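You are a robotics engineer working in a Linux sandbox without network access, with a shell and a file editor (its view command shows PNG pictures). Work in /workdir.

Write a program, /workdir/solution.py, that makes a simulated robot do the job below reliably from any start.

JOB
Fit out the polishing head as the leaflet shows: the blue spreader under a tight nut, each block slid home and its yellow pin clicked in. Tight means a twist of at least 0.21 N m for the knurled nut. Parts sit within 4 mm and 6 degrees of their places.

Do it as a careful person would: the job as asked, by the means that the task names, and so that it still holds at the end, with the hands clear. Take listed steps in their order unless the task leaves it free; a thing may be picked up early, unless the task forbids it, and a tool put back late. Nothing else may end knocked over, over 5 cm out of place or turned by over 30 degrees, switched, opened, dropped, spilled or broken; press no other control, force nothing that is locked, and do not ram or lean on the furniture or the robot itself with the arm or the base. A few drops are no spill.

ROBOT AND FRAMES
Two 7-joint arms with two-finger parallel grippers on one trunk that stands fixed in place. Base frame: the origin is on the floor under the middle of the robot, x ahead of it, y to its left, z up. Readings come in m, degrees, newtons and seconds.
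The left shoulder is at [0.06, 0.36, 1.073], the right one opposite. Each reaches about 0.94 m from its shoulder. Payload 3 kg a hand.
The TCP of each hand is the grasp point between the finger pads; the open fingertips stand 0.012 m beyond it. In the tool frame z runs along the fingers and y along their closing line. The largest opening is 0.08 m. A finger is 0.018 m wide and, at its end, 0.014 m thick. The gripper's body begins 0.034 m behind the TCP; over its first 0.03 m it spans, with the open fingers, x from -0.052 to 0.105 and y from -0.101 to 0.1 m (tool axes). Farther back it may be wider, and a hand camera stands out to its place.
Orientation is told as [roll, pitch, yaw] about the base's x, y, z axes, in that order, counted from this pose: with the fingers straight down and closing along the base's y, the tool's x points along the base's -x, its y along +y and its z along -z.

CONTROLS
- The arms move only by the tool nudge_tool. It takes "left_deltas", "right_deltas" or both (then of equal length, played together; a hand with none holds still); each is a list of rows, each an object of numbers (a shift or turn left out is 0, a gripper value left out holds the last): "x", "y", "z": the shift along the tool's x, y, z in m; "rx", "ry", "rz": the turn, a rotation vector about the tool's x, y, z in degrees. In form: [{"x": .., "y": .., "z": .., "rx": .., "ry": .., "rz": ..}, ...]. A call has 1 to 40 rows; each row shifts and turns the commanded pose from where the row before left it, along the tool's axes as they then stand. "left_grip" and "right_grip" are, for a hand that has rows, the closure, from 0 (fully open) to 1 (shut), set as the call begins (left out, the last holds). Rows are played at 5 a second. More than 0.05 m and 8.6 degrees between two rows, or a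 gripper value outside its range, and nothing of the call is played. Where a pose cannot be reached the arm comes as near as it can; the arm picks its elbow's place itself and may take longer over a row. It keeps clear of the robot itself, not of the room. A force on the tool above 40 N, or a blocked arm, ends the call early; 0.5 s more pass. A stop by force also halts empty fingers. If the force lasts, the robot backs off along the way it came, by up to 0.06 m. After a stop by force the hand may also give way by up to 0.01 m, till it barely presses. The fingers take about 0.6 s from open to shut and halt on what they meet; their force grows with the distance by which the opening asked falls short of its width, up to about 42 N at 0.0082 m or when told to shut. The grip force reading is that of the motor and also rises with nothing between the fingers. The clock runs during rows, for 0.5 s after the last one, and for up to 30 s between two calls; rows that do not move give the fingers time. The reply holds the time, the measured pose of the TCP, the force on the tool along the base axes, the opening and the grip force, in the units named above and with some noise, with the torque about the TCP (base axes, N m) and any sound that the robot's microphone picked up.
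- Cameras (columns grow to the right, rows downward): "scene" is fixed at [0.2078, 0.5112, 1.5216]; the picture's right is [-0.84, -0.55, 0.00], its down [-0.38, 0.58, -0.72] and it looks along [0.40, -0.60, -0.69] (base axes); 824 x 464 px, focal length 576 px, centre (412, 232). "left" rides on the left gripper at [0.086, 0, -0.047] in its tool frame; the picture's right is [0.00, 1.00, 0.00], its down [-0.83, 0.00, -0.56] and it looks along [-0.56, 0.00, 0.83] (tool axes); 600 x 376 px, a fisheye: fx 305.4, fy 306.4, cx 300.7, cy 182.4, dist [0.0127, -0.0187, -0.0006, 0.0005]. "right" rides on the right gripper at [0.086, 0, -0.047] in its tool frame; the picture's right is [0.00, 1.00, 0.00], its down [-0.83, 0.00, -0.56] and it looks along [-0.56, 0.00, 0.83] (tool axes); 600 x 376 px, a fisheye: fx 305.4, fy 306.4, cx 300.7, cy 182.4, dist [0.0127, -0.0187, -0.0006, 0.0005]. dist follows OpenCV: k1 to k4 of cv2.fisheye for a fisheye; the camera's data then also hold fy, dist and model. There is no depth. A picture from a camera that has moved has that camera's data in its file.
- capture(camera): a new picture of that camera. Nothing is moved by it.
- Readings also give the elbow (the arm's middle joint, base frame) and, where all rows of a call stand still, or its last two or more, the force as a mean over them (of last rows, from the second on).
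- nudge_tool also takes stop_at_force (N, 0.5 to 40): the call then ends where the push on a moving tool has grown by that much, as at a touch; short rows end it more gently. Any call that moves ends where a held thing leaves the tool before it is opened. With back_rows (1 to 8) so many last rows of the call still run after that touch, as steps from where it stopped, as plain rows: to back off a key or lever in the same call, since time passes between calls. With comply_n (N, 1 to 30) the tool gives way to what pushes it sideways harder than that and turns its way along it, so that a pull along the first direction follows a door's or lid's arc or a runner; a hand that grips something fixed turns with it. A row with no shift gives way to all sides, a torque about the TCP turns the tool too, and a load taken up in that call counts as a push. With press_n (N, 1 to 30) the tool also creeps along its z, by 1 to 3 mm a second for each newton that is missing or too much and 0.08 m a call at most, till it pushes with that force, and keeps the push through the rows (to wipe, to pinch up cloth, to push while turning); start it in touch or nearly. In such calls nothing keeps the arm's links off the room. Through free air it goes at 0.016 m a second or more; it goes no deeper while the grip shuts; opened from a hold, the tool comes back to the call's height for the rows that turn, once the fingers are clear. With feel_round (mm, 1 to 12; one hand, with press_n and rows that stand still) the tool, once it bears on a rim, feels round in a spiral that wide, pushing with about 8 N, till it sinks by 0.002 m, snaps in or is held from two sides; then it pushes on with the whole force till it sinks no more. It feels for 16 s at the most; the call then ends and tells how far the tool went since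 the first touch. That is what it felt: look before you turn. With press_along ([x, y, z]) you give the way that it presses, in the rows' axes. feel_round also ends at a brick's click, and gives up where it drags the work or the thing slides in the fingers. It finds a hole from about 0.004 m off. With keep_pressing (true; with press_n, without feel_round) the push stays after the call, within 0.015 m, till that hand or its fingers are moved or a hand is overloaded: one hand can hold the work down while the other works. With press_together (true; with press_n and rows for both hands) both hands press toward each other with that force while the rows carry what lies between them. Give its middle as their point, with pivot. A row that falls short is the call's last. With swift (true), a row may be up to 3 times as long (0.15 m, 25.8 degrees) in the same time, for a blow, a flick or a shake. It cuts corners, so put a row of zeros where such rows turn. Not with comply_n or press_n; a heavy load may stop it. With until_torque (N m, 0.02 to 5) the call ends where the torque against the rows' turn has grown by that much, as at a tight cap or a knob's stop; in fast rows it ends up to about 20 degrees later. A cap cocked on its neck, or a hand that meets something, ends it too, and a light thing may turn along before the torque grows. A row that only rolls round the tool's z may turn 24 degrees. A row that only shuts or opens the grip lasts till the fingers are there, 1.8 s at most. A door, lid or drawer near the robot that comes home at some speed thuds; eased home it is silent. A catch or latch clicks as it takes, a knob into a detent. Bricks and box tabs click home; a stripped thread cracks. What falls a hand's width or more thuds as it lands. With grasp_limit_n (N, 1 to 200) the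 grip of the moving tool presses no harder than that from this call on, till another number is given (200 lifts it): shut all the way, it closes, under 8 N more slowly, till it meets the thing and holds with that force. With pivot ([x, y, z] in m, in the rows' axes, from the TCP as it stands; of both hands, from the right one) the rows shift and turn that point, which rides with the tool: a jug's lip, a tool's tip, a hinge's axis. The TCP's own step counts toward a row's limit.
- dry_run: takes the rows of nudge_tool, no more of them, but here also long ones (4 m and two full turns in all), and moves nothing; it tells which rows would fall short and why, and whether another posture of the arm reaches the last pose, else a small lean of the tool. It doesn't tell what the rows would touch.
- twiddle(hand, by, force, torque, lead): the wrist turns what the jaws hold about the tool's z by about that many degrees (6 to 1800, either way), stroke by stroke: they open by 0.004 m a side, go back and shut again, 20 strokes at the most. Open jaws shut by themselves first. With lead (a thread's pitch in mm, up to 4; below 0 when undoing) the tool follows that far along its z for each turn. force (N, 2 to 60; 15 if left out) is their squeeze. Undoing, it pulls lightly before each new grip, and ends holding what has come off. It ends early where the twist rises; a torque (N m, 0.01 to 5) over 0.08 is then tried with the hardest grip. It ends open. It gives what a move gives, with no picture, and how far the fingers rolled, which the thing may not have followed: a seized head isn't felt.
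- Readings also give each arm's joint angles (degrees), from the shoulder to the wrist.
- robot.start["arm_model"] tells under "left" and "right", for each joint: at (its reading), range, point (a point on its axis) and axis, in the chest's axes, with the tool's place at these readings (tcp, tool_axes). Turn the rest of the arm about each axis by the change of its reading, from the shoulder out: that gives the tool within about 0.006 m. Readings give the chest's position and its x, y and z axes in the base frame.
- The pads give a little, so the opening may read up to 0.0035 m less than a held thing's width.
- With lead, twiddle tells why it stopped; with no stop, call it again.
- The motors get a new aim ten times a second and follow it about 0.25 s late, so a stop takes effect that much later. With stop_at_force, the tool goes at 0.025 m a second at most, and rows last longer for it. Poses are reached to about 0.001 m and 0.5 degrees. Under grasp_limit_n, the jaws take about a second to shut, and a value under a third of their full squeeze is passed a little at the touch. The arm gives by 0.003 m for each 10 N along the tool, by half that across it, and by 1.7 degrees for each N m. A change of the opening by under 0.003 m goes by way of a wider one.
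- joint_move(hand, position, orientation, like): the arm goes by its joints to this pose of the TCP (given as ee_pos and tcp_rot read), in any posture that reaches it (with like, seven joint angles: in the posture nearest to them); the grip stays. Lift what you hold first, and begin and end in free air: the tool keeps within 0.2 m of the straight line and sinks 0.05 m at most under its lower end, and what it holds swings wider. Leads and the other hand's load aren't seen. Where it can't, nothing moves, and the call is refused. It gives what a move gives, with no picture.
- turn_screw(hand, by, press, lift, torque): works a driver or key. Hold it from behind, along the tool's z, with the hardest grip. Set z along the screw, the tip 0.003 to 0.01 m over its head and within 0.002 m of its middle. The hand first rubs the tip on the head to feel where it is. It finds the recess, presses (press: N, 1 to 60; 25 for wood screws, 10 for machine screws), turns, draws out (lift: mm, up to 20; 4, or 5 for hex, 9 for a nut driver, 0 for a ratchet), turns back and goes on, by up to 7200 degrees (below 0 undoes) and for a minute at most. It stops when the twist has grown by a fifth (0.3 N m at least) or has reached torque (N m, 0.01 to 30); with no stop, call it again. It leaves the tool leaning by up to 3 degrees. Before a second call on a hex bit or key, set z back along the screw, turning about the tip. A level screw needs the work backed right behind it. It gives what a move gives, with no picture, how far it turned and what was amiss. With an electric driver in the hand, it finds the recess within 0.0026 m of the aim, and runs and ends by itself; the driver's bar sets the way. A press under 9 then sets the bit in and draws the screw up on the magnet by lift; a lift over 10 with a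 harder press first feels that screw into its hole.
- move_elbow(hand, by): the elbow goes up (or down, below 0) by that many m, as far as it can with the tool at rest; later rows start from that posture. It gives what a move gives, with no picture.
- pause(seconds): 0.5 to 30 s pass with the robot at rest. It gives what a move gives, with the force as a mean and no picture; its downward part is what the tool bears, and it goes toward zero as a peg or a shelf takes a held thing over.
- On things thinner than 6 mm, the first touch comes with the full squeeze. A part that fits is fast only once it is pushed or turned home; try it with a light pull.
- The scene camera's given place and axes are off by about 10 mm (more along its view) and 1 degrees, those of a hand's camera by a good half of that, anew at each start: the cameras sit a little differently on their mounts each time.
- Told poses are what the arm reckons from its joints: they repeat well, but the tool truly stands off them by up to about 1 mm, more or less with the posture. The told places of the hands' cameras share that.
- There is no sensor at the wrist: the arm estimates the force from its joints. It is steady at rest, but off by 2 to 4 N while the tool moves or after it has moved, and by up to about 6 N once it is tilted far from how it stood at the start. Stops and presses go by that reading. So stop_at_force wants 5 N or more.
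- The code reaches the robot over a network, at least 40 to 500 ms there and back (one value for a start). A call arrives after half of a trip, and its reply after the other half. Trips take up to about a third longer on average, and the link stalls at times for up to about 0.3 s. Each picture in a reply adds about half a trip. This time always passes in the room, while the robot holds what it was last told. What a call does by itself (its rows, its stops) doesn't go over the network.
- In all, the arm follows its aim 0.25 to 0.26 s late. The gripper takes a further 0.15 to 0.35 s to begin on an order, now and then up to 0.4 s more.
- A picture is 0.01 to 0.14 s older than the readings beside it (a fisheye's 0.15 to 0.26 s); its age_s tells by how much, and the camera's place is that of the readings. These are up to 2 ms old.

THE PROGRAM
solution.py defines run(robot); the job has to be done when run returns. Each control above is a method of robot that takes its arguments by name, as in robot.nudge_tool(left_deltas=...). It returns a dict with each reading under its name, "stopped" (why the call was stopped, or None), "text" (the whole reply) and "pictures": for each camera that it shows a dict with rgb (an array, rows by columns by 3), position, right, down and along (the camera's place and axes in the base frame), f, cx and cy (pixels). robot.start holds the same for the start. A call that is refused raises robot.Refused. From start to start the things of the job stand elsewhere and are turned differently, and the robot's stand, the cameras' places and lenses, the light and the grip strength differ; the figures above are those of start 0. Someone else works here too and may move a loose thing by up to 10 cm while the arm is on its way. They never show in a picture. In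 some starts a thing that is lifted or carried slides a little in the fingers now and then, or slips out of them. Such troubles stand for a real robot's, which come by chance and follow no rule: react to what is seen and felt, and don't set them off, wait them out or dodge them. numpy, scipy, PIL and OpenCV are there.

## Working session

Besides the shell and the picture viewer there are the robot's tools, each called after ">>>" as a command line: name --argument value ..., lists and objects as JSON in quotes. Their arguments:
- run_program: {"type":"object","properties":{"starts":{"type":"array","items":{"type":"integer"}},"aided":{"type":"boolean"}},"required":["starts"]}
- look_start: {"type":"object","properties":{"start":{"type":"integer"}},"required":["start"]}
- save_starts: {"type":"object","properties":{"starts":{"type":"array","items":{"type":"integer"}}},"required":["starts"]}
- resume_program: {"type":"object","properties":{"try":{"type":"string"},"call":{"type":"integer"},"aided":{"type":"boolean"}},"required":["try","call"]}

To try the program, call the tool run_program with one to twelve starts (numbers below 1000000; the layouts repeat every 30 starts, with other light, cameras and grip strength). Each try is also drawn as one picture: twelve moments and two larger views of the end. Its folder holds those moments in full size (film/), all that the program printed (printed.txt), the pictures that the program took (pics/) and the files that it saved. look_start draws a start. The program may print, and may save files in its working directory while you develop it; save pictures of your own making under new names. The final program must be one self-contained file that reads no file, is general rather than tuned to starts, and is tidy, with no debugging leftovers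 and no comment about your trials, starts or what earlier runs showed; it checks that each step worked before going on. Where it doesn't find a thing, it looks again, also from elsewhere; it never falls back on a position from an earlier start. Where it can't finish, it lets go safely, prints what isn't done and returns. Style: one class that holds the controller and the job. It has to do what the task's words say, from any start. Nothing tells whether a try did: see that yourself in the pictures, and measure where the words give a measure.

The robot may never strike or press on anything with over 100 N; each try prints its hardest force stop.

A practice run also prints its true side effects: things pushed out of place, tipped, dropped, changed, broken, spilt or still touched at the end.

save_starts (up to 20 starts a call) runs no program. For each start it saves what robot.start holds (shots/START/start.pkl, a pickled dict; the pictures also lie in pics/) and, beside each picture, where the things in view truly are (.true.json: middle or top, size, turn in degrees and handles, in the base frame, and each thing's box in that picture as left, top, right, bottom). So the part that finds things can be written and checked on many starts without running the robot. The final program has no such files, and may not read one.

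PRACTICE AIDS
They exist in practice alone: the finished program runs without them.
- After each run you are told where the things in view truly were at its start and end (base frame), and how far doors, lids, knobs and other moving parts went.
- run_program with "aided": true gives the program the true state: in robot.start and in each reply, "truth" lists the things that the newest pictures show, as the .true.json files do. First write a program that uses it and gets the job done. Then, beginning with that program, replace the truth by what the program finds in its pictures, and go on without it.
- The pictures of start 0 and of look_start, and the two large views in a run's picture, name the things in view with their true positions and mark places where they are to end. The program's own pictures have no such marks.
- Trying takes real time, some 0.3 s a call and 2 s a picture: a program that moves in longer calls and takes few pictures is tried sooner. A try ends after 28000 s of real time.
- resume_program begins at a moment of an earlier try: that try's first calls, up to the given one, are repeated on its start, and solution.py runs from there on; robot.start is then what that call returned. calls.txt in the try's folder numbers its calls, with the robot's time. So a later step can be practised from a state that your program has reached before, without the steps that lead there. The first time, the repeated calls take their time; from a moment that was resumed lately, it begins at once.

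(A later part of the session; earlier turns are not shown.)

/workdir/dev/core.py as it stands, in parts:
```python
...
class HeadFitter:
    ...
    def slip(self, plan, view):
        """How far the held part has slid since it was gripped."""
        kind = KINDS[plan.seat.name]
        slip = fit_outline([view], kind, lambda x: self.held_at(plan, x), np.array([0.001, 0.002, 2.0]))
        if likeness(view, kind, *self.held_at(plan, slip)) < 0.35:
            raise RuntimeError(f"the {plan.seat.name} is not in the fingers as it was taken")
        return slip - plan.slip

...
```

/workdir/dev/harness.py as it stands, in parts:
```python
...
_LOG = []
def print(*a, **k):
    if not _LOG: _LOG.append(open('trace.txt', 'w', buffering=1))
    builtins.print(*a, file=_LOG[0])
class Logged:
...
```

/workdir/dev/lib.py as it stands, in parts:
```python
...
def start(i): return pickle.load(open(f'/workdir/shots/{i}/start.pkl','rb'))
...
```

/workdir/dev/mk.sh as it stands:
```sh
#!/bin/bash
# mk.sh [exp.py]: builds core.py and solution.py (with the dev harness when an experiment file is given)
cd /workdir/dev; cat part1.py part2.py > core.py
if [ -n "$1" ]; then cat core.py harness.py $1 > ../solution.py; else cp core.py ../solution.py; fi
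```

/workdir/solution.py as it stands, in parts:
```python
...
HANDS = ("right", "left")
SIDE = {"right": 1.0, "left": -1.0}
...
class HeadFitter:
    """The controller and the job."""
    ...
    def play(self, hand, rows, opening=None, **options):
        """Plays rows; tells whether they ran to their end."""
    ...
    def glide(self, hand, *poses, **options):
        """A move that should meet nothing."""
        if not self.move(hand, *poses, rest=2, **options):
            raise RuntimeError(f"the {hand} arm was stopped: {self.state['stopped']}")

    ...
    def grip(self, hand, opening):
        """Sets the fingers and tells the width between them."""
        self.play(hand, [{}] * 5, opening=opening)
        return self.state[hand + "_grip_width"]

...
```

View /workdir/v/a.png

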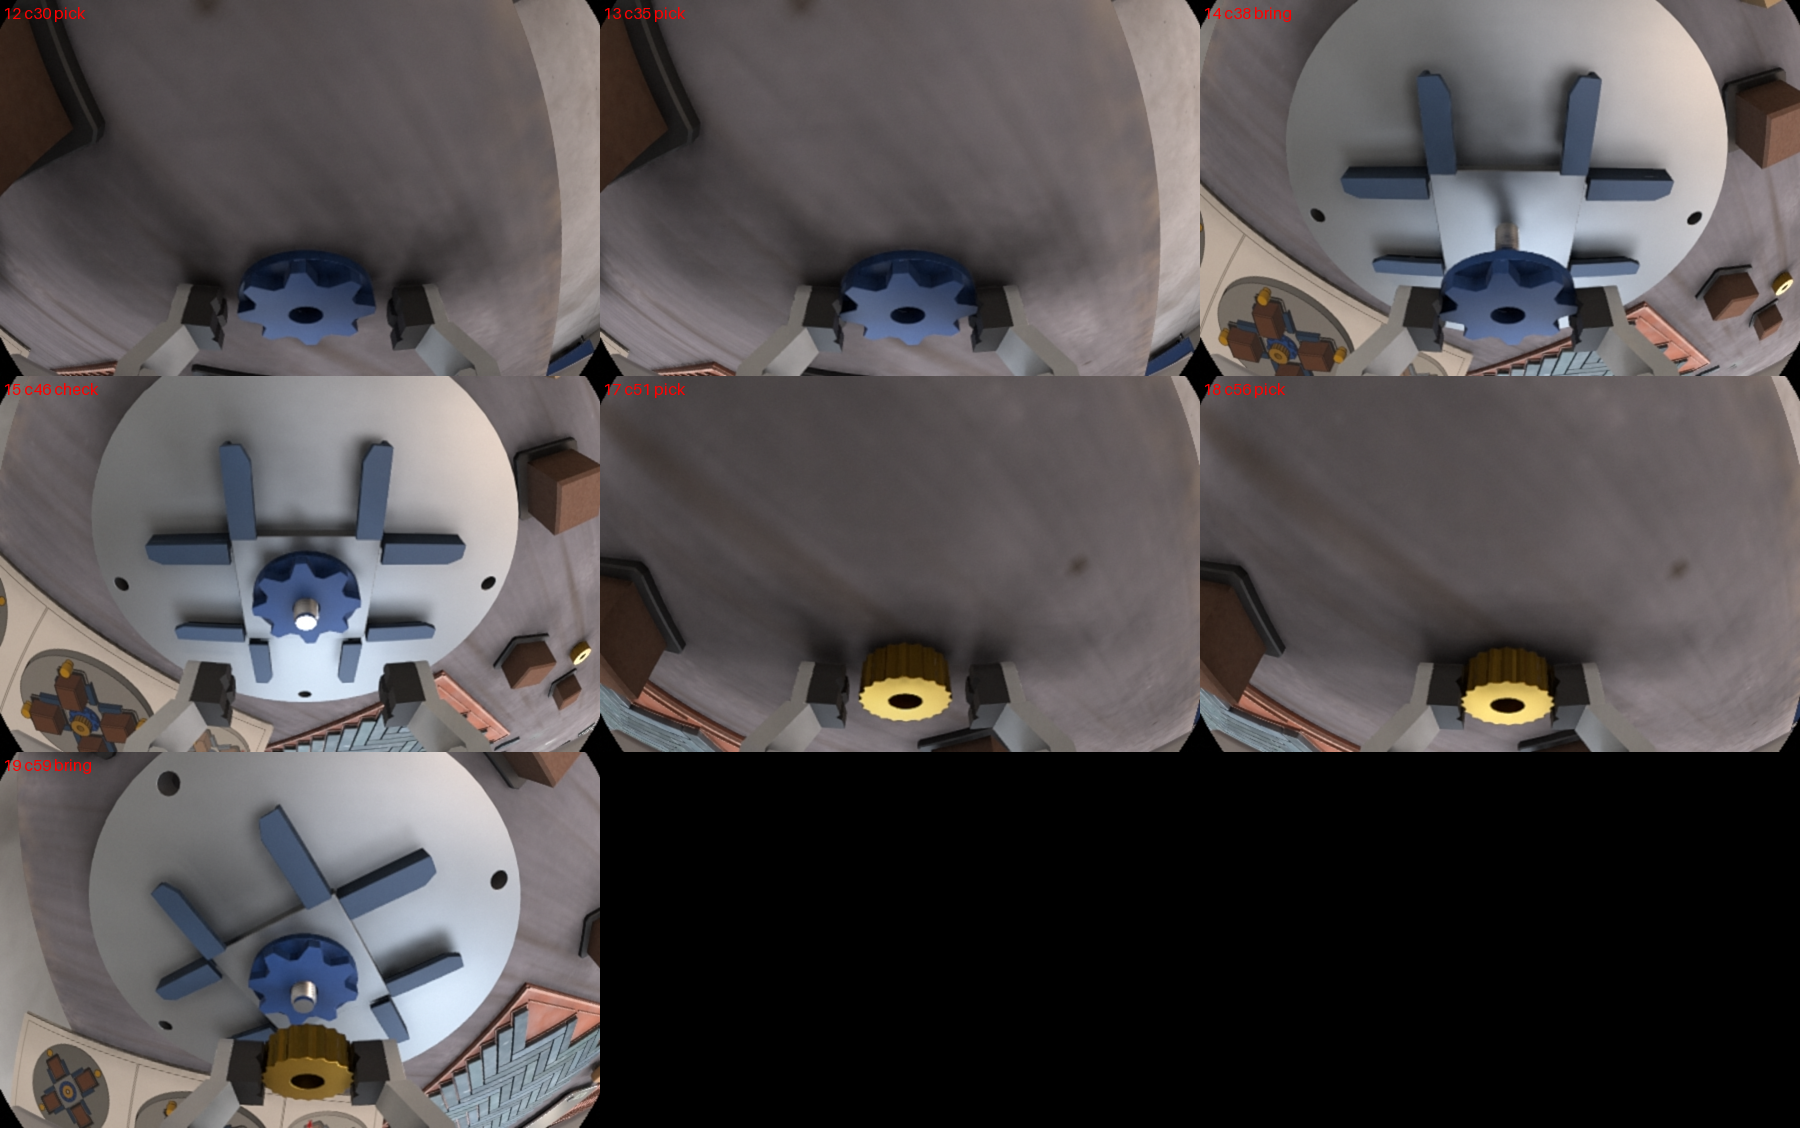

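```bash
cd /workdir/dev && ls -l --time-style=full-iso -d ../runs/009_* ../runs/010* | awk '{print $7,$9}'; ls -l --time-style=full-iso ../runs/010_start0/ ../solution.py | awk '{print $7,$9}'; sed -i 's/F{r\[h+._contact_force.\]} /&Tz{r[h+"_torque"][2]} /' harness.py && sed -i "s/Tz{r\[h+\"_torque\"\]\[2\]}/Tz{r[h+'_torque'][2]}/" harness.py && cat > exp3.py <<'EOF'

def run(robot):
    R = Logged(robot)
    print(robot.start['text'])
    f = HeadFitter.__new__(HeadFitter); f.robot = R; f.state = robot.start
    f.arm = {h: Record(shoulder=np.array([0.06, -0.36 * SIDE[h], 1.073])) for h in HANDS}
    h = 'right'; p = np.array([0.7446, -0.1743, 0.7935])
    try:
        f.glide(h, (p, 60, 0), opening=0.042)
        f.grip(h, 0.0)
        f.play(h, [{'rz': 3.0}] * 40, until_torque=0.3); print(f.state['text'])
        f.play(h, [{}] * 3)
        for k in range(10):
            f.play(h, [{'rz': 2.0}] + [{}] * 2)
        f.play(h, [{'rz': 3.0}] * 10)
        f.play(h, [{}] * 3)
        f.grip(h, 0.042)
        f.grip(h, 0.0)
        f.play(h, [{'rz': 1.0}] * 40, until_torque=0.3)
        f.play(h, [{}] * 3)
        f.grip(h, 0.042)
    except Exception:
        traceback.print_exc(file=_LOG[0])
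EOF
./mk.sh exp3.py
```

```text
16:40:52.801770387 ../runs/009_start1
16:40:11.449768876 ../runs/009_start12
16:40:50.425770300 ../runs/009_start2
16:40:20.205769196 ../runs/009_start20
16:40:10.517768842 ../runs/009_start24
16:40:49.925770282 ../runs/009_start28
16:40:49.549770268 ../runs/009_start6
16:40:14.289768979 ../runs/009_start7
17:41:37.697903605 ../runs/010_start0
17:31:12.796221447 ../solution.py
 
 
 
00:00:00.000000000 calls.txt
17:41:16.445137277 extra.pkl
17:41:37.685903605 film
00:00:00.000000000 film.png
17:41:16.439879528 log.pkl
17:34:53.042117760 pics
17:41:16.434303528 printed.txt
17:31:58.636534115 solution.py
17:41:16.434303528 trace.txt
```

>>> resume_program --try "010_start0" --call 63 --aided true

```text
start 0: the program ran to its end; ended at 306 s after 21 calls; force stops 0; side effects: none; picture: runs/011_start0/film.png
truly, at the start (base frame, m): water spreader middle [0.583, 0.011, 0.724], turned 8.0 degrees; abrasive block middle [0.647, -0.314, 0.738], turned -108.0 degrees; abrasive block middle [0.602, -0.1, 0.738], turned 158.0 degrees; abrasive block middle [0.644, 0.259, 0.738], turned -104.0 degrees; abrasive block middle [0.68, 0.07, 0.738], turned -49.0 degrees; knurled nut middle [0.611, 0.17, 0.728], turned -10.0 degrees; locking pin middle [0.555, -0.185, 0.747], turned -98.0 degrees; locking pin middle [0.55, -0.225, 0.747], turned -98.0 degrees; locking pin middle [0.544, -0.264, 0.747], turned -98.0 degrees; locking pin middle [0.538, -0.304, 0.747], turned -98.0 degrees; pin rack middle [0.547, -0.245, 0.731], turned -98.0 degrees; laid stone strip middle [0.803, 0.052, 0.728], turned 44.0 degrees; laid stone strip middle [0.805, 0.157, 0.728], turned 44.0 degrees; laid stone strip middle [0.816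, 0.104, 0.728], turned -46.0 degrees; laid stone strip middle [0.827, 0.051, 0.728], turned 44.0 degrees
truly, at the end (base frame, m): water spreader middle [0.745, -0.175, 0.773], turned 0.0 degrees; abrasive block middle [0.647, -0.314, 0.738], turned -108.0 degrees; abrasive block middle [0.602, -0.1, 0.738], turned 158.0 degrees; abrasive block middle [0.644, 0.259, 0.738], turned -104.0 degrees; abrasive block middle [0.68, 0.07, 0.738], turned -49.0 degrees; knurled nut middle [0.745, -0.175, 0.786], turned -21.0 degrees; locking pin middle [0.555, -0.185, 0.747], turned -98.0 degrees; locking pin middle [0.55, -0.225, 0.747], turned -98.0 degrees; locking pin middle [0.544, -0.264, 0.747], turned -98.0 degrees; locking pin middle [0.538, -0.304, 0.747], turned -98.0 degrees; pin rack middle [0.547, -0.245, 0.731], turned -98.0 degrees; laid stone strip middle [0.803, 0.052, 0.728], turned 44.0 degrees; laid stone strip middle [0.827, 0.051, 0.728], turned 44.0 degrees; laid stone strip middle [0.851, 0.051, 0.728], turned 44.0 degrees; laid stone strip middle [0.874, 0.05, 0.728], turned 44.0 degrees; laid stone strip middle [0.898, 0.05, 0.728], turned 44.0 degrees
```

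```bash
cd /workdir; cut -c1-400 runs/011*/trace.txt | grep -v "^left_\|^chest"
```

```text
time: 265.3
right_ee_pos: [0.7445, -0.1761, 0.7967]
right_tcp_rot: [0.0, 0.5, -108.3]
right_contact_force: [0.9, -0.6, 1.3]
right_mean force: [0.99, -0.83, 1.54]
right_torque: [0.11, -0.11, -0.03]
right_grip_width: 0.0445
right_grasp_force: 0.0
right_joint angles: [29.4, 50.6, -17.6, 86.2, 19.5, 45.9, 112.5]
right_elbow: [0.328, -0.2381, 1.213]
fingers rolled: 900.0
strokes: 6
  [1] nudge r {deltas: 25, grip: 0.475} t271.1 [0.7448, -0.1735, 0.7943] [0.0, 0.4, 59.9] F[0.9, -0.8, 1.8] Tz0.07 w0.0425 q[5, 50, 13, 86, -14, 46, -37] e[0.35, -0.32, 1.21]  
  [2] nudge r {deltas: 5, grip: 1.0} t273.2 [0.7456, -0.174, 0.7944] [-0.1, 0.3, 60.0] F[1.9, -1.2, 2.2] Tz0.16 w0.0285 q[5, 50, 13, 85, -14, 46, -37] e[0.35, -0.32, 1.21]  
  [3] nudge r {deltas: 40, until_torque: 0.3} t274.6 [0.7457, -0.174, 0.7945] [0.0, 0.3, 55.6] F[0.8, -2.0, 0.7] Tz0.02 w0.0285 q[5, 50, 12, 85, -13, 46, -33] e[0.35, -0.31, 1.21] STOP:stopped in row 3 (right hand): the torque grew by the amount asked; the commanded pose is now the measured one 
time: 274.6
right_ee_pos: [0.7457, -0.174, 0.7945]
right_tcp_rot: [0.0, 0.3, 55.6]
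right_contact_force: [0.8, -2.0, 0.7]
right_torque: [0.19, -0.11, 0.02]
right_grip_width: 0.0285
right_grasp_force: 42.0
right_joint angles: [5.4, 50.3, 12.1, 85.4, -13.3, 45.9, -33.1]
right_elbow: [0.3519, -0.3149, 1.2131]
right joints allow a turn about the tool's z of: [180.0, -190.0]
stopped in row 3 (right hand): the torque grew by the amount asked; the commanded pose is now the measured one
  [4] nudge r {deltas: 3} t276.0 [0.7457, -0.174, 0.7945] [-0.1, 0.3, 55.8] F[2.0, -1.1, 0.2] Tz0.07 w0.0285 q[5, 50, 12, 85, -13, 46, -33] e[0.35, -0.31, 1.21]  
  [5] nudge r {deltas: 3} t277.4 [0.7456, -0.1741, 0.7945] [0.0, 0.3, 54.5] F[0.0, -2.6, 1.3] Tz0.38 w0.0285 q[6, 50, 12, 85, -13, 46, -32] e[0.35, -0.31, 1.21]  
  [6] nudge r {deltas: 3} t278.8 [0.7456, -0.1742, 0.7945] [0.0, 0.3, 52.6] F[-0.2, -1.5, 2.8] Tz0.36 w0.0285 q[6, 50, 12, 85, -13, 46, -30] e[0.35, -0.31, 1.21]  
  [7] nudge r {deltas: 3} t280.1 [0.7457, -0.1742, 0.7945] [0.1, 0.4, 50.5] F[1.8, -2.1, 0.9] Tz0.14 w0.0288 q[6, 50, 11, 85, -12, 46, -29] e[0.35, -0.31, 1.21]  
  [8] nudge r {deltas: 3} t281.5 [0.7458, -0.1741, 0.7945] [0.1, 0.4, 48.3] F[2.1, -1.6, 0.5] Tz0.11 w0.029 q[6, 50, 11, 85, -12, 46, -27] e[0.35, -0.31, 1.21]  
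  [9] nudge r {deltas: 3} t282.9 [0.7459, -0.1741, 0.7945] [0.1, 0.4, 46.4] F[1.5, -1.0, 1.0] Tz0.35 w0.029 q[7, 50, 10, 85, -11, 46, -25] e[0.35, -0.31, 1.21]  
  [10] nudge r {deltas: 3} t284.3 [0.746, -0.1741, 0.7945] [0.1, 0.4, 44.3] F[1.2, -0.1, 1.4] Tz0.07 w0.0293 q[7, 50, 10, 85, -11, 46, -23] e[0.35, -0.31, 1.21]  
  [11] nudge r {deltas: 3} t285.7 [0.7461, -0.1741, 0.7945] [0.1, 0.4, 42.1] F[1.0, -0.5, 0.8] Tz0.15 w0.0293 q[7, 50, 10, 85, -10, 46, -21] e[0.35, -0.31, 1.21]  
  [12] nudge r {deltas: 3} t287.1 [0.7462, -0.1742, 0.7943] [0.1, 0.4, 40.2] F[1.8, 0.6, 2.7] Tz0.35 w0.0293 q[8, 50, 9, 85, -10, 46, -20] e[0.35, -0.31, 1.21]  
  [13] nudge r {deltas: 3} t288.4 [0.7461, -0.1742, 0.7943] [0.0, 0.5, 38.0] F[-0.1, 0.4, 2.1] Tz0.22 w0.0293 q[8, 50, 9, 85, -10, 46, -18] e[0.35, -0.31, 1.21]  
  [14] nudge r {deltas: 3} t289.8 [0.7462, -0.1743, 0.7943] [0.1, 0.5, 35.8] F[1.4, -1.0, 0.5] Tz0.07 w0.0293 q[8, 50, 8, 85, -9, 46, -16] e[0.35, -0.31, 1.21]  
  [15] nudge r {deltas: 10} t292.6 [0.7457, -0.1749, 0.7947] [-0.3, 0.4, 6.3] F[0.5, -5.7, 1.8] Tz0.16 w0.0293 q[13, 50, 3, 86, -4, 46, 11] e[0.35, -0.29, 1.22]  
  [16] nudge r {deltas: 3} t294.0 [0.7459, -0.1749, 0.7947] [-0.3, 0.4, 5.8] F[0.9, -5.7, 2.2] Tz-0.08 w0.0293 q[13, 50, 3, 85, -3, 46, 11] e[0.35, -0.29, 1.22]  
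  [17] nudge r {deltas: 5, grip: 0.475} t296.2 [0.7458, -0.1742, 0.7946] [-0.3, 0.4, 5.7] F[0.5, -0.6, 1.1] Tz0.02 w0.0423 q[13, 50, 3, 85, -3, 46, 11] e[0.35, -0.29, 1.21]  
  [18] nudge r {deltas: 5, grip: 1.0} t298.3 [0.7455, -0.175, 0.7945] [-0.2, 0.1, 5.6] F[2.0, -4.0, 1.2] Tz-0.33 w0.0293 q[13, 49, 3, 86, -3, 45, 11] e[0.34, -0.29, 1.22]  
  [19] nudge r {deltas: 40, until_torque: 0.3} t302.6 [0.7457, -0.1752, 0.7944] [-0.4, 0.2, -7.7] F[0.5, -2.0, 2.0] Tz-0.18 w0.0285 q[15, 50, 0, 86, -1, 45, 23] e[0.34, -0.28, 1.22] STOP:stopped in row 15 (right hand): the torque grew by the amount asked; the commanded pose is now the measured on 
  [20] nudge r {deltas: 3} t304.0 [0.7457, -0.1752, 0.7944] [-0.3, 0.2, -7.5] F[0.5, -2.7, 0.7] Tz0.03 w0.0285 q[15, 50, 0, 86, -1, 45, 23] e[0.34, -0.28, 1.22]  
  [21] nudge r {deltas: 5, grip: 0.475} t306.0 [0.7457, -0.1752, 0.7944] [-0.3, 0.2, -7.5] F[1.1, -0.8, 1.3] Tz-0.11 w0.0425 q[15, 50, 0, 86, -1, 45, 23] e[0.34, -0.28, 1.22]  
```

```bash
cd /workdir/dev
cat > exp3.py <<'EOF'

def run(robot):
    R = Logged(robot)
    f = HeadFitter.__new__(HeadFitter); f.robot = R; f.state = robot.start
    f.arm = {h: Record(shoulder=np.array([0.06, -0.36 * SIDE[h], 1.073])) for h in HANDS}
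    h = 'right'; p = np.array([0.7446, -0.1743, 0.7935])
    def nut():
        t = [t for t in R.capture(camera='right')['truth'] if 'nut' in t['name']]
        print('NUT', t)
    try:
        f.glide(h, (p, 200, 0), opening=0.042); nut()
        for thr in (0.1, 0.2, 0.3):
            f.play(h, [{'rz': 3.0}] * 8, until_torque=thr)
            f.play(h, [{'rz': -8.0}] * 1)
            f.play(h, [{'rz': 24.0}] * 2, until_torque=thr)
            f.play(h, [{'rz': -24.0}] * 2)
        for thr in (0.3, 0.4, 0.5, 0.6, 0.8):
            f.grip(h, 0.0)
            f.play(h, [{'rz': 3.0}] * 10, until_torque=thr)
            f.grip(h, 0.042); nut()
        f.grip(h, 0.0)
        for k in range(4):
            f.play(h, [{'rz': -3.0}] * 2); nut()
        for k in range(8):
            f.play(h, [{'rz': 3.0}] * 2); nut()
    except Exception:
        traceback.print_exc(file=_LOG[0])
EOF
./mk.sh exp3.py
```

```text
(no output)
```

>>> resume_program --try "010_start0" --call 63 --aided true

```text
start 0: the program ran to its end; ended at 349 s after 60 calls; force stops 0; side effects: ph nut is still touched; picture: runs/012_start0/film.png
truly, at the start (base frame, m): water spreader middle [0.583, 0.011, 0.724], turned 8.0 degrees; abrasive block middle [0.647, -0.314, 0.738], turned -108.0 degrees; abrasive block middle [0.602, -0.1, 0.738], turned 158.0 degrees; abrasive block middle [0.644, 0.259, 0.738], turned -104.0 degrees; abrasive block middle [0.68, 0.07, 0.738], turned -49.0 degrees; knurled nut middle [0.611, 0.17, 0.728], turned -10.0 degrees; locking pin middle [0.555, -0.185, 0.747], turned -98.0 degrees; locking pin middle [0.55, -0.225, 0.747], turned -98.0 degrees; locking pin middle [0.544, -0.264, 0.747], turned -98.0 degrees; locking pin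 middle [0.538, -0.304, 0.747], turned -98.0 degrees; pin rack middle [0.547, -0.245, 0.731], turned -98.0 degrees; laid stone strip middle [0.803, 0.052, 0.728], turned 44.0 degrees; laid stone strip middle [0.805, 0.157, 0.728], turned 44.0 degrees; laid stone strip middle [0.816, 0.104, 0.728], turned -46.0 degrees; laid stone strip middle [0.827, 0.051, 0.728], turned 44.0 degrees
truly, at the end (base frame, m): water spreader middle [0.745, -0.175, 0.773], turned 0.0 degrees; abrasive block middle [0.647, -0.314, 0.738], turned -108.0 degrees; abrasive block middle [0.602, -0.1, 0.738], turned 158.0 degrees; abrasive block middle [0.644, 0.259, 0.738], turned -104.0 degrees; abrasive block middle [0.68, 0.07, 0.738], turned -49.0 degrees; knurled nut middle [0.745, -0.175, 0.786], turned -19.0 degrees; locking pin middle [0.555, -0.185, 0.747], turned -98.0 degrees; locking pin middle [0.55, -0.225, 0.747], turned -98.0 degrees; locking pin middle [0.544, -0.264, 0.747], turned -98.0 degrees; locking pin middle [0.538, -0.304, 0.747], turned -98.0 degrees; pin rack middle [0.547, -0.245, 0.731], turned -98.0 degrees; laid stone strip middle [0.803, 0.052, 0.728], turned 44.0 degrees; laid stone strip middle [0.827, 0.051, 0.728], turned 44.0 degrees; laid stone strip middle [0.851, 0.051, 0.728], turned 44.0 degrees; laid stone strip middle [0.874, 0.05, 0.728], turned 44.0 degrees; laid stone strip middle [0.898, 0.05, 0.728], turned 44.0 degrees
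```

```bash
cd /workdir; grep -v "pic#" runs/012*/trace.txt | sed -e 's/ q\[.*\] e\[[^]]*\]//' -e "s/'size.*'yaw'/yaw/" | cut -c1-230
```

```text
  [1] nudge r {deltas: 40, grip: 0.475} t274.1 [0.7448, -0.176, 0.7923] [0.2, 0.2, -174.5] F[2.3, -1.0, 0.3] Tz-0.05 w0.0425  
  [2] nudge r {deltas: 4, grip: 0.475} t275.7 [0.7449, -0.1762, 0.7926] [0.3, 0.2, -160.0] F[2.1, -0.6, 1.5] Tz-0.04 w0.0425  
NUT [{'name': 'knurled nut', 'centre': [0.745, -0.175, 0.786], yaw: -12.0, 'tilt': 0, 'foot_top_z': [0.778, 0.794]}]
  [4] nudge r {deltas: 8, until_torque: 0.1} t278.4 [0.745, -0.1761, 0.7922] [0.1, 0.1, 175.8] F[0.7, -1.9, 0.6] Tz-0.26 w0.0425  
  [5] nudge r {deltas: 1} t279.4 [0.745, -0.1761, 0.7923] [0.2, 0.1, -176.1] F[1.7, -0.6, 1.7] Tz0.0 w0.0425  
  [6] nudge r {deltas: 2, until_torque: 0.1} t280.6 [0.7447, -0.1761, 0.7927] [0.0, -0.2, 135.3] F[1.5, -0.9, 1.4] Tz-0.05 w0.0425  
  [7] nudge r {deltas: 2} t281.8 [0.7446, -0.1759, 0.7921] [0.3, 0.1, -175.5] F[0.4, -0.4, 0.3] Tz-0.09 w0.0425  
  [8] nudge r {deltas: 8, until_torque: 0.2} t284.2 [0.7452, -0.1762, 0.7919] [0.1, 0.0, 159.9] F[0.9, -1.5, 1.8] Tz0.06 w0.0425  
  [9] nudge r {deltas: 1} t285.1 [0.7452, -0.1757, 0.7923] [0.1, 0.0, 168.1] F[1.3, -0.4, 0.9] Tz0.01 w0.0425  
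  [10] nudge r {deltas: 2, until_torque: 0.2} t286.3 [0.7444, -0.1762, 0.7914] [0.1, 0.2, 119.4] F[2.0, -0.5, 1.6] Tz-0.06 w0.0425  
  [11] nudge r {deltas: 2} t287.5 [0.7448, -0.1754, 0.7927] [0.1, 0.1, 168.4] F[0.1, -1.2, 1.4] Tz-0.09 w0.0425  
  [12] nudge r {deltas: 8, until_torque: 0.3} t289.9 [0.7449, -0.1762, 0.7926] [0.0, -0.1, 144.0] F[0.9, -1.2, -0.1] Tz-0.09 w0.0425  
  [13] nudge r {deltas: 1} t290.8 [0.7449, -0.1759, 0.7919] [0.1, -0.1, 152.1] F[0.8, -1.1, 0.9] Tz-0.04 w0.0425  
  [14] nudge r {deltas: 2, until_torque: 0.3} t292.0 [0.7447, -0.1766, 0.7925] [0.0, 0.0, 103.5] F[1.8, -1.0, -0.1] Tz0.01 w0.0425  
  [15] nudge r {deltas: 2} t293.2 [0.7452, -0.1761, 0.792] [0.2, 0.3, 152.4] F[0.0, -0.6, 1.3] Tz0.0 w0.0425  
  [16] nudge r {deltas: 5, grip: 1.0} t295.4 [0.7454, -0.1753, 0.7924] [0.0, 0.3, 152.2] F[1.8, 1.5, 2.0] Tz0.23 w0.0288  
  [17] nudge r {deltas: 10, until_torque: 0.3} t296.9 [0.7454, -0.1753, 0.7923] [0.0, 0.4, 146.3] F[3.3, 1.4, 0.6] Tz-0.07 w0.0288 STOP:stopped in row 3 (right hand): the torque grew by the amount asked; the commanded pose is now 
  [18] nudge r {deltas: 5, grip: 0.475} t299.1 [0.7454, -0.1753, 0.7923] [0.0, 0.4, 146.5] F[0.4, -0.5, 0.6] Tz-0.05 w0.0418  
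NUT [{'name': 'knurled nut', 'centre': [0.745, -0.175, 0.786], yaw: -18.0, 'tilt': 0, 'foot_top_z': [0.778, 0.794]}]
  [20] nudge r {deltas: 5, grip: 1.0} t301.7 [0.7454, -0.1753, 0.7923] [0.0, 0.4, 146.6] F[-0.7, -1.2, 1.1] Tz0.03 w0.0288  
  [21] nudge r {deltas: 10, until_torque: 0.4} t302.9 [0.7454, -0.1754, 0.7923] [0.0, 0.4, 144.8] F[1.8, -0.7, 1.3] Tz-0.15 w0.0288 STOP:stopped in row 3 (right hand): the torque grew by the amount asked; the commanded pose is now
  [22] nudge r {deltas: 5, grip: 0.475} t304.9 [0.7454, -0.1754, 0.7923] [0.0, 0.4, 144.9] F[1.0, -1.4, 0.6] Tz0.01 w0.0428  
NUT [{'name': 'knurled nut', 'centre': [0.745, -0.175, 0.786], yaw: -19.0, 'tilt': 0, 'foot_top_z': [0.778, 0.794]}]
  [24] nudge r {deltas: 5, grip: 1.0} t307.7 [0.7454, -0.1753, 0.7923] [0.0, 0.4, 145.0] F[0.2, -2.5, 1.5] Tz0.05 w0.0288  
  [25] nudge r {deltas: 10, until_torque: 0.5} t308.8 [0.7454, -0.1753, 0.7923] [0.0, 0.4, 144.1] F[4.0, -0.5, 2.2] Tz-0.07 w0.0288 STOP:stopped in row 3 (right hand): the torque grew by the amount asked; the commanded pose is now
  [26] nudge r {deltas: 5, grip: 0.475} t311.0 [0.7454, -0.1753, 0.7923] [0.0, 0.4, 143.7] F[0.4, -0.5, 0.9] Tz-0.1 w0.0418  
NUT [{'name': 'knurled nut', 'centre': [0.745, -0.175, 0.786], yaw: -20.0, 'tilt': 0, 'foot_top_z': [0.778, 0.794]}]
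  [28] nudge r {deltas: 5, grip: 1.0} t313.4 [0.7454, -0.1753, 0.7923] [0.0, 0.4, 143.9] F[0.0, -1.6, 3.1] Tz0.11 w0.0288  
  [29] nudge r {deltas: 10, until_torque: 0.6} t316.6 [0.7451, -0.1754, 0.7923] [0.0, 0.2, 114.4] F[-1.7, -0.7, 3.0] Tz0.36 w0.0288  
  [30] nudge r {deltas: 5, grip: 0.475} t318.8 [0.7451, -0.1754, 0.7923] [0.0, 0.2, 113.7] F[1.0, -0.8, 0.8] Tz-0.02 w0.0428  
NUT [{'name': 'knurled nut', 'centre': [0.745, -0.175, 0.786], yaw: -20.0, 'tilt': 0, 'foot_top_z': [0.778, 0.794]}]
  [32] nudge r {deltas: 5, grip: 1.0} t321.4 [0.7451, -0.1754, 0.7923] [0.0, 0.2, 113.9] F[-1.5, -1.1, 2.6] Tz0.22 w0.0288  
  [33] nudge r {deltas: 10, until_torque: 0.8} t324.5 [0.7449, -0.176, 0.7924] [-0.1, 0.3, 84.6] F[-2.0, -3.2, 1.3] Tz0.23 w0.0288  
  [34] nudge r {deltas: 5, grip: 0.475} t327.3 [0.7449, -0.176, 0.7924] [0.0, 0.3, 84.4] F[0.9, 0.8, -0.5] Tz0.01 w0.0418  
NUT [{'name': 'knurled nut', 'centre': [0.745, -0.175, 0.786], yaw: -21.0, 'tilt': 0, 'foot_top_z': [0.778, 0.794]}]
  [36] nudge r {deltas: 5, grip: 1.0} t329.9 [0.7449, -0.176, 0.7923] [0.0, 0.3, 84.4] F[1.5, 0.2, 1.5] Tz-0.13 w0.0288  
  [37] nudge r {deltas: 2} t331.1 [0.745, -0.1758, 0.7923] [0.0, 0.1, 88.8] F[-4.8, -3.6, 4.5] Tz-0.44 w0.0288  
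NUT [{'name': 'knurled nut', 'centre': [0.745, -0.175, 0.786], yaw: -18.0, 'tilt': 0, 'foot_top_z': [0.778, 0.794]}]
  [39] nudge r {deltas: 2} t332.8 [0.7451, -0.1757, 0.7923] [0.0, 0.4, 95.4] F[-0.7, -1.8, 1.4] Tz-0.2 w0.0288  
NUT [{'name': 'knurled nut', 'centre': [0.745, -0.175, 0.786], yaw: -12.0, 'tilt': 0, 'foot_top_z': [0.778, 0.794]}]
  [41] nudge r {deltas: 2} t334.4 [0.7452, -0.1757, 0.7923] [0.0, 0.4, 101.8] F[-4.0, -2.9, 1.6] Tz-0.06 w0.0288  
NUT [{'name': 'knurled nut', 'centre': [0.745, -0.175, 0.786], yaw: -5.0, 'tilt': 0, 'foot_top_z': [0.778, 0.794]}]
  [43] nudge r {deltas: 2} t336.0 [0.7452, -0.1757, 0.7923] [0.0, 0.3, 107.8] F[1.5, -0.2, 1.6] Tz-0.12 w0.0288  
NUT [{'name': 'knurled nut', 'centre': [0.745, -0.175, 0.786], yaw: 1.0, 'tilt': 0, 'foot_top_z': [0.778, 0.794]}]
  [45] nudge r {deltas: 2} t337.6 [0.7452, -0.1757, 0.7923] [0.0, 0.3, 102.0] F[1.5, -0.2, 1.5] Tz0.07 w0.0288  
NUT [{'name': 'knurled nut', 'centre': [0.745, -0.175, 0.786], yaw: -5.0, 'tilt': 0, 'foot_top_z': [0.778, 0.794]}]
  [47] nudge r {deltas: 2} t339.1 [0.7451, -0.1758, 0.7923] [-0.1, 0.2, 96.1] F[-1.7, -1.9, 1.6] Tz0.19 w0.0288  
NUT [{'name': 'knurled nut', 'centre': [0.745, -0.175, 0.786], yaw: -10.0, 'tilt': 0, 'foot_top_z': [0.778, 0.794]}]
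  [49] nudge r {deltas: 2} t340.7 [0.745, -0.1756, 0.7922] [-0.1, 0.1, 90.5] F[-4.0, -3.0, 2.0] Tz0.24 w0.0288  
NUT [{'name': 'knurled nut', 'centre': [0.745, -0.175, 0.786], yaw: -14.0, 'tilt': 0, 'foot_top_z': [0.778, 0.794]}]
  [51] nudge r {deltas: 2} t342.3 [0.7447, -0.1753, 0.792] [-0.1, 0.4, 85.0] F[-3.9, -3.5, 2.1] Tz0.43 w0.0288  
NUT [{'name': 'knurled nut', 'centre': [0.745, -0.175, 0.786], yaw: -18.0, 'tilt': 0, 'foot_top_z': [0.778, 0.794]}]
  [53] nudge r {deltas: 2} t343.9 [0.7448, -0.1748, 0.7919] [-0.2, 0.1, 78.5] F[2.0, -0.7, 0.6] Tz0.37 w0.0293  
NUT [{'name': 'knurled nut', 'centre': [0.745, -0.175, 0.786], yaw: -19.0, 'tilt': 0, 'foot_top_z': [0.778, 0.794]}]
  [55] nudge r {deltas: 2} t345.5 [0.7447, -0.1752, 0.7919] [-0.2, -0.2, 72.4] F[1.0, -0.6, 0.9] Tz0.25 w0.0295  
NUT [{'name': 'knurled nut', 'centre': [0.745, -0.175, 0.786], yaw: -19.0, 'tilt': 0, 'foot_top_z': [0.778, 0.794]}]
  [57] nudge r {deltas: 2} t347.1 [0.7447, -0.1752, 0.7918] [-0.2, 0.1, 66.0] F[0.8, -2.2, 1.2] Tz0.06 w0.0293  
NUT [{'name': 'knurled nut', 'centre': [0.745, -0.175, 0.786], yaw: -19.0, 'tilt': 0, 'foot_top_z': [0.778, 0.794]}]
  [59] nudge r {deltas: 2} t348.7 [0.7448, -0.1749, 0.7918] [-0.3, 0.3, 59.8] F[2.8, 0.0, 1.6] Tz-0.19 w0.029  
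NUT [{'name': 'knurled nut', 'centre': [0.745, -0.175, 0.786], yaw: -19.0, 'tilt': 0, 'foot_top_z': [0.778, 0.794]}]
```

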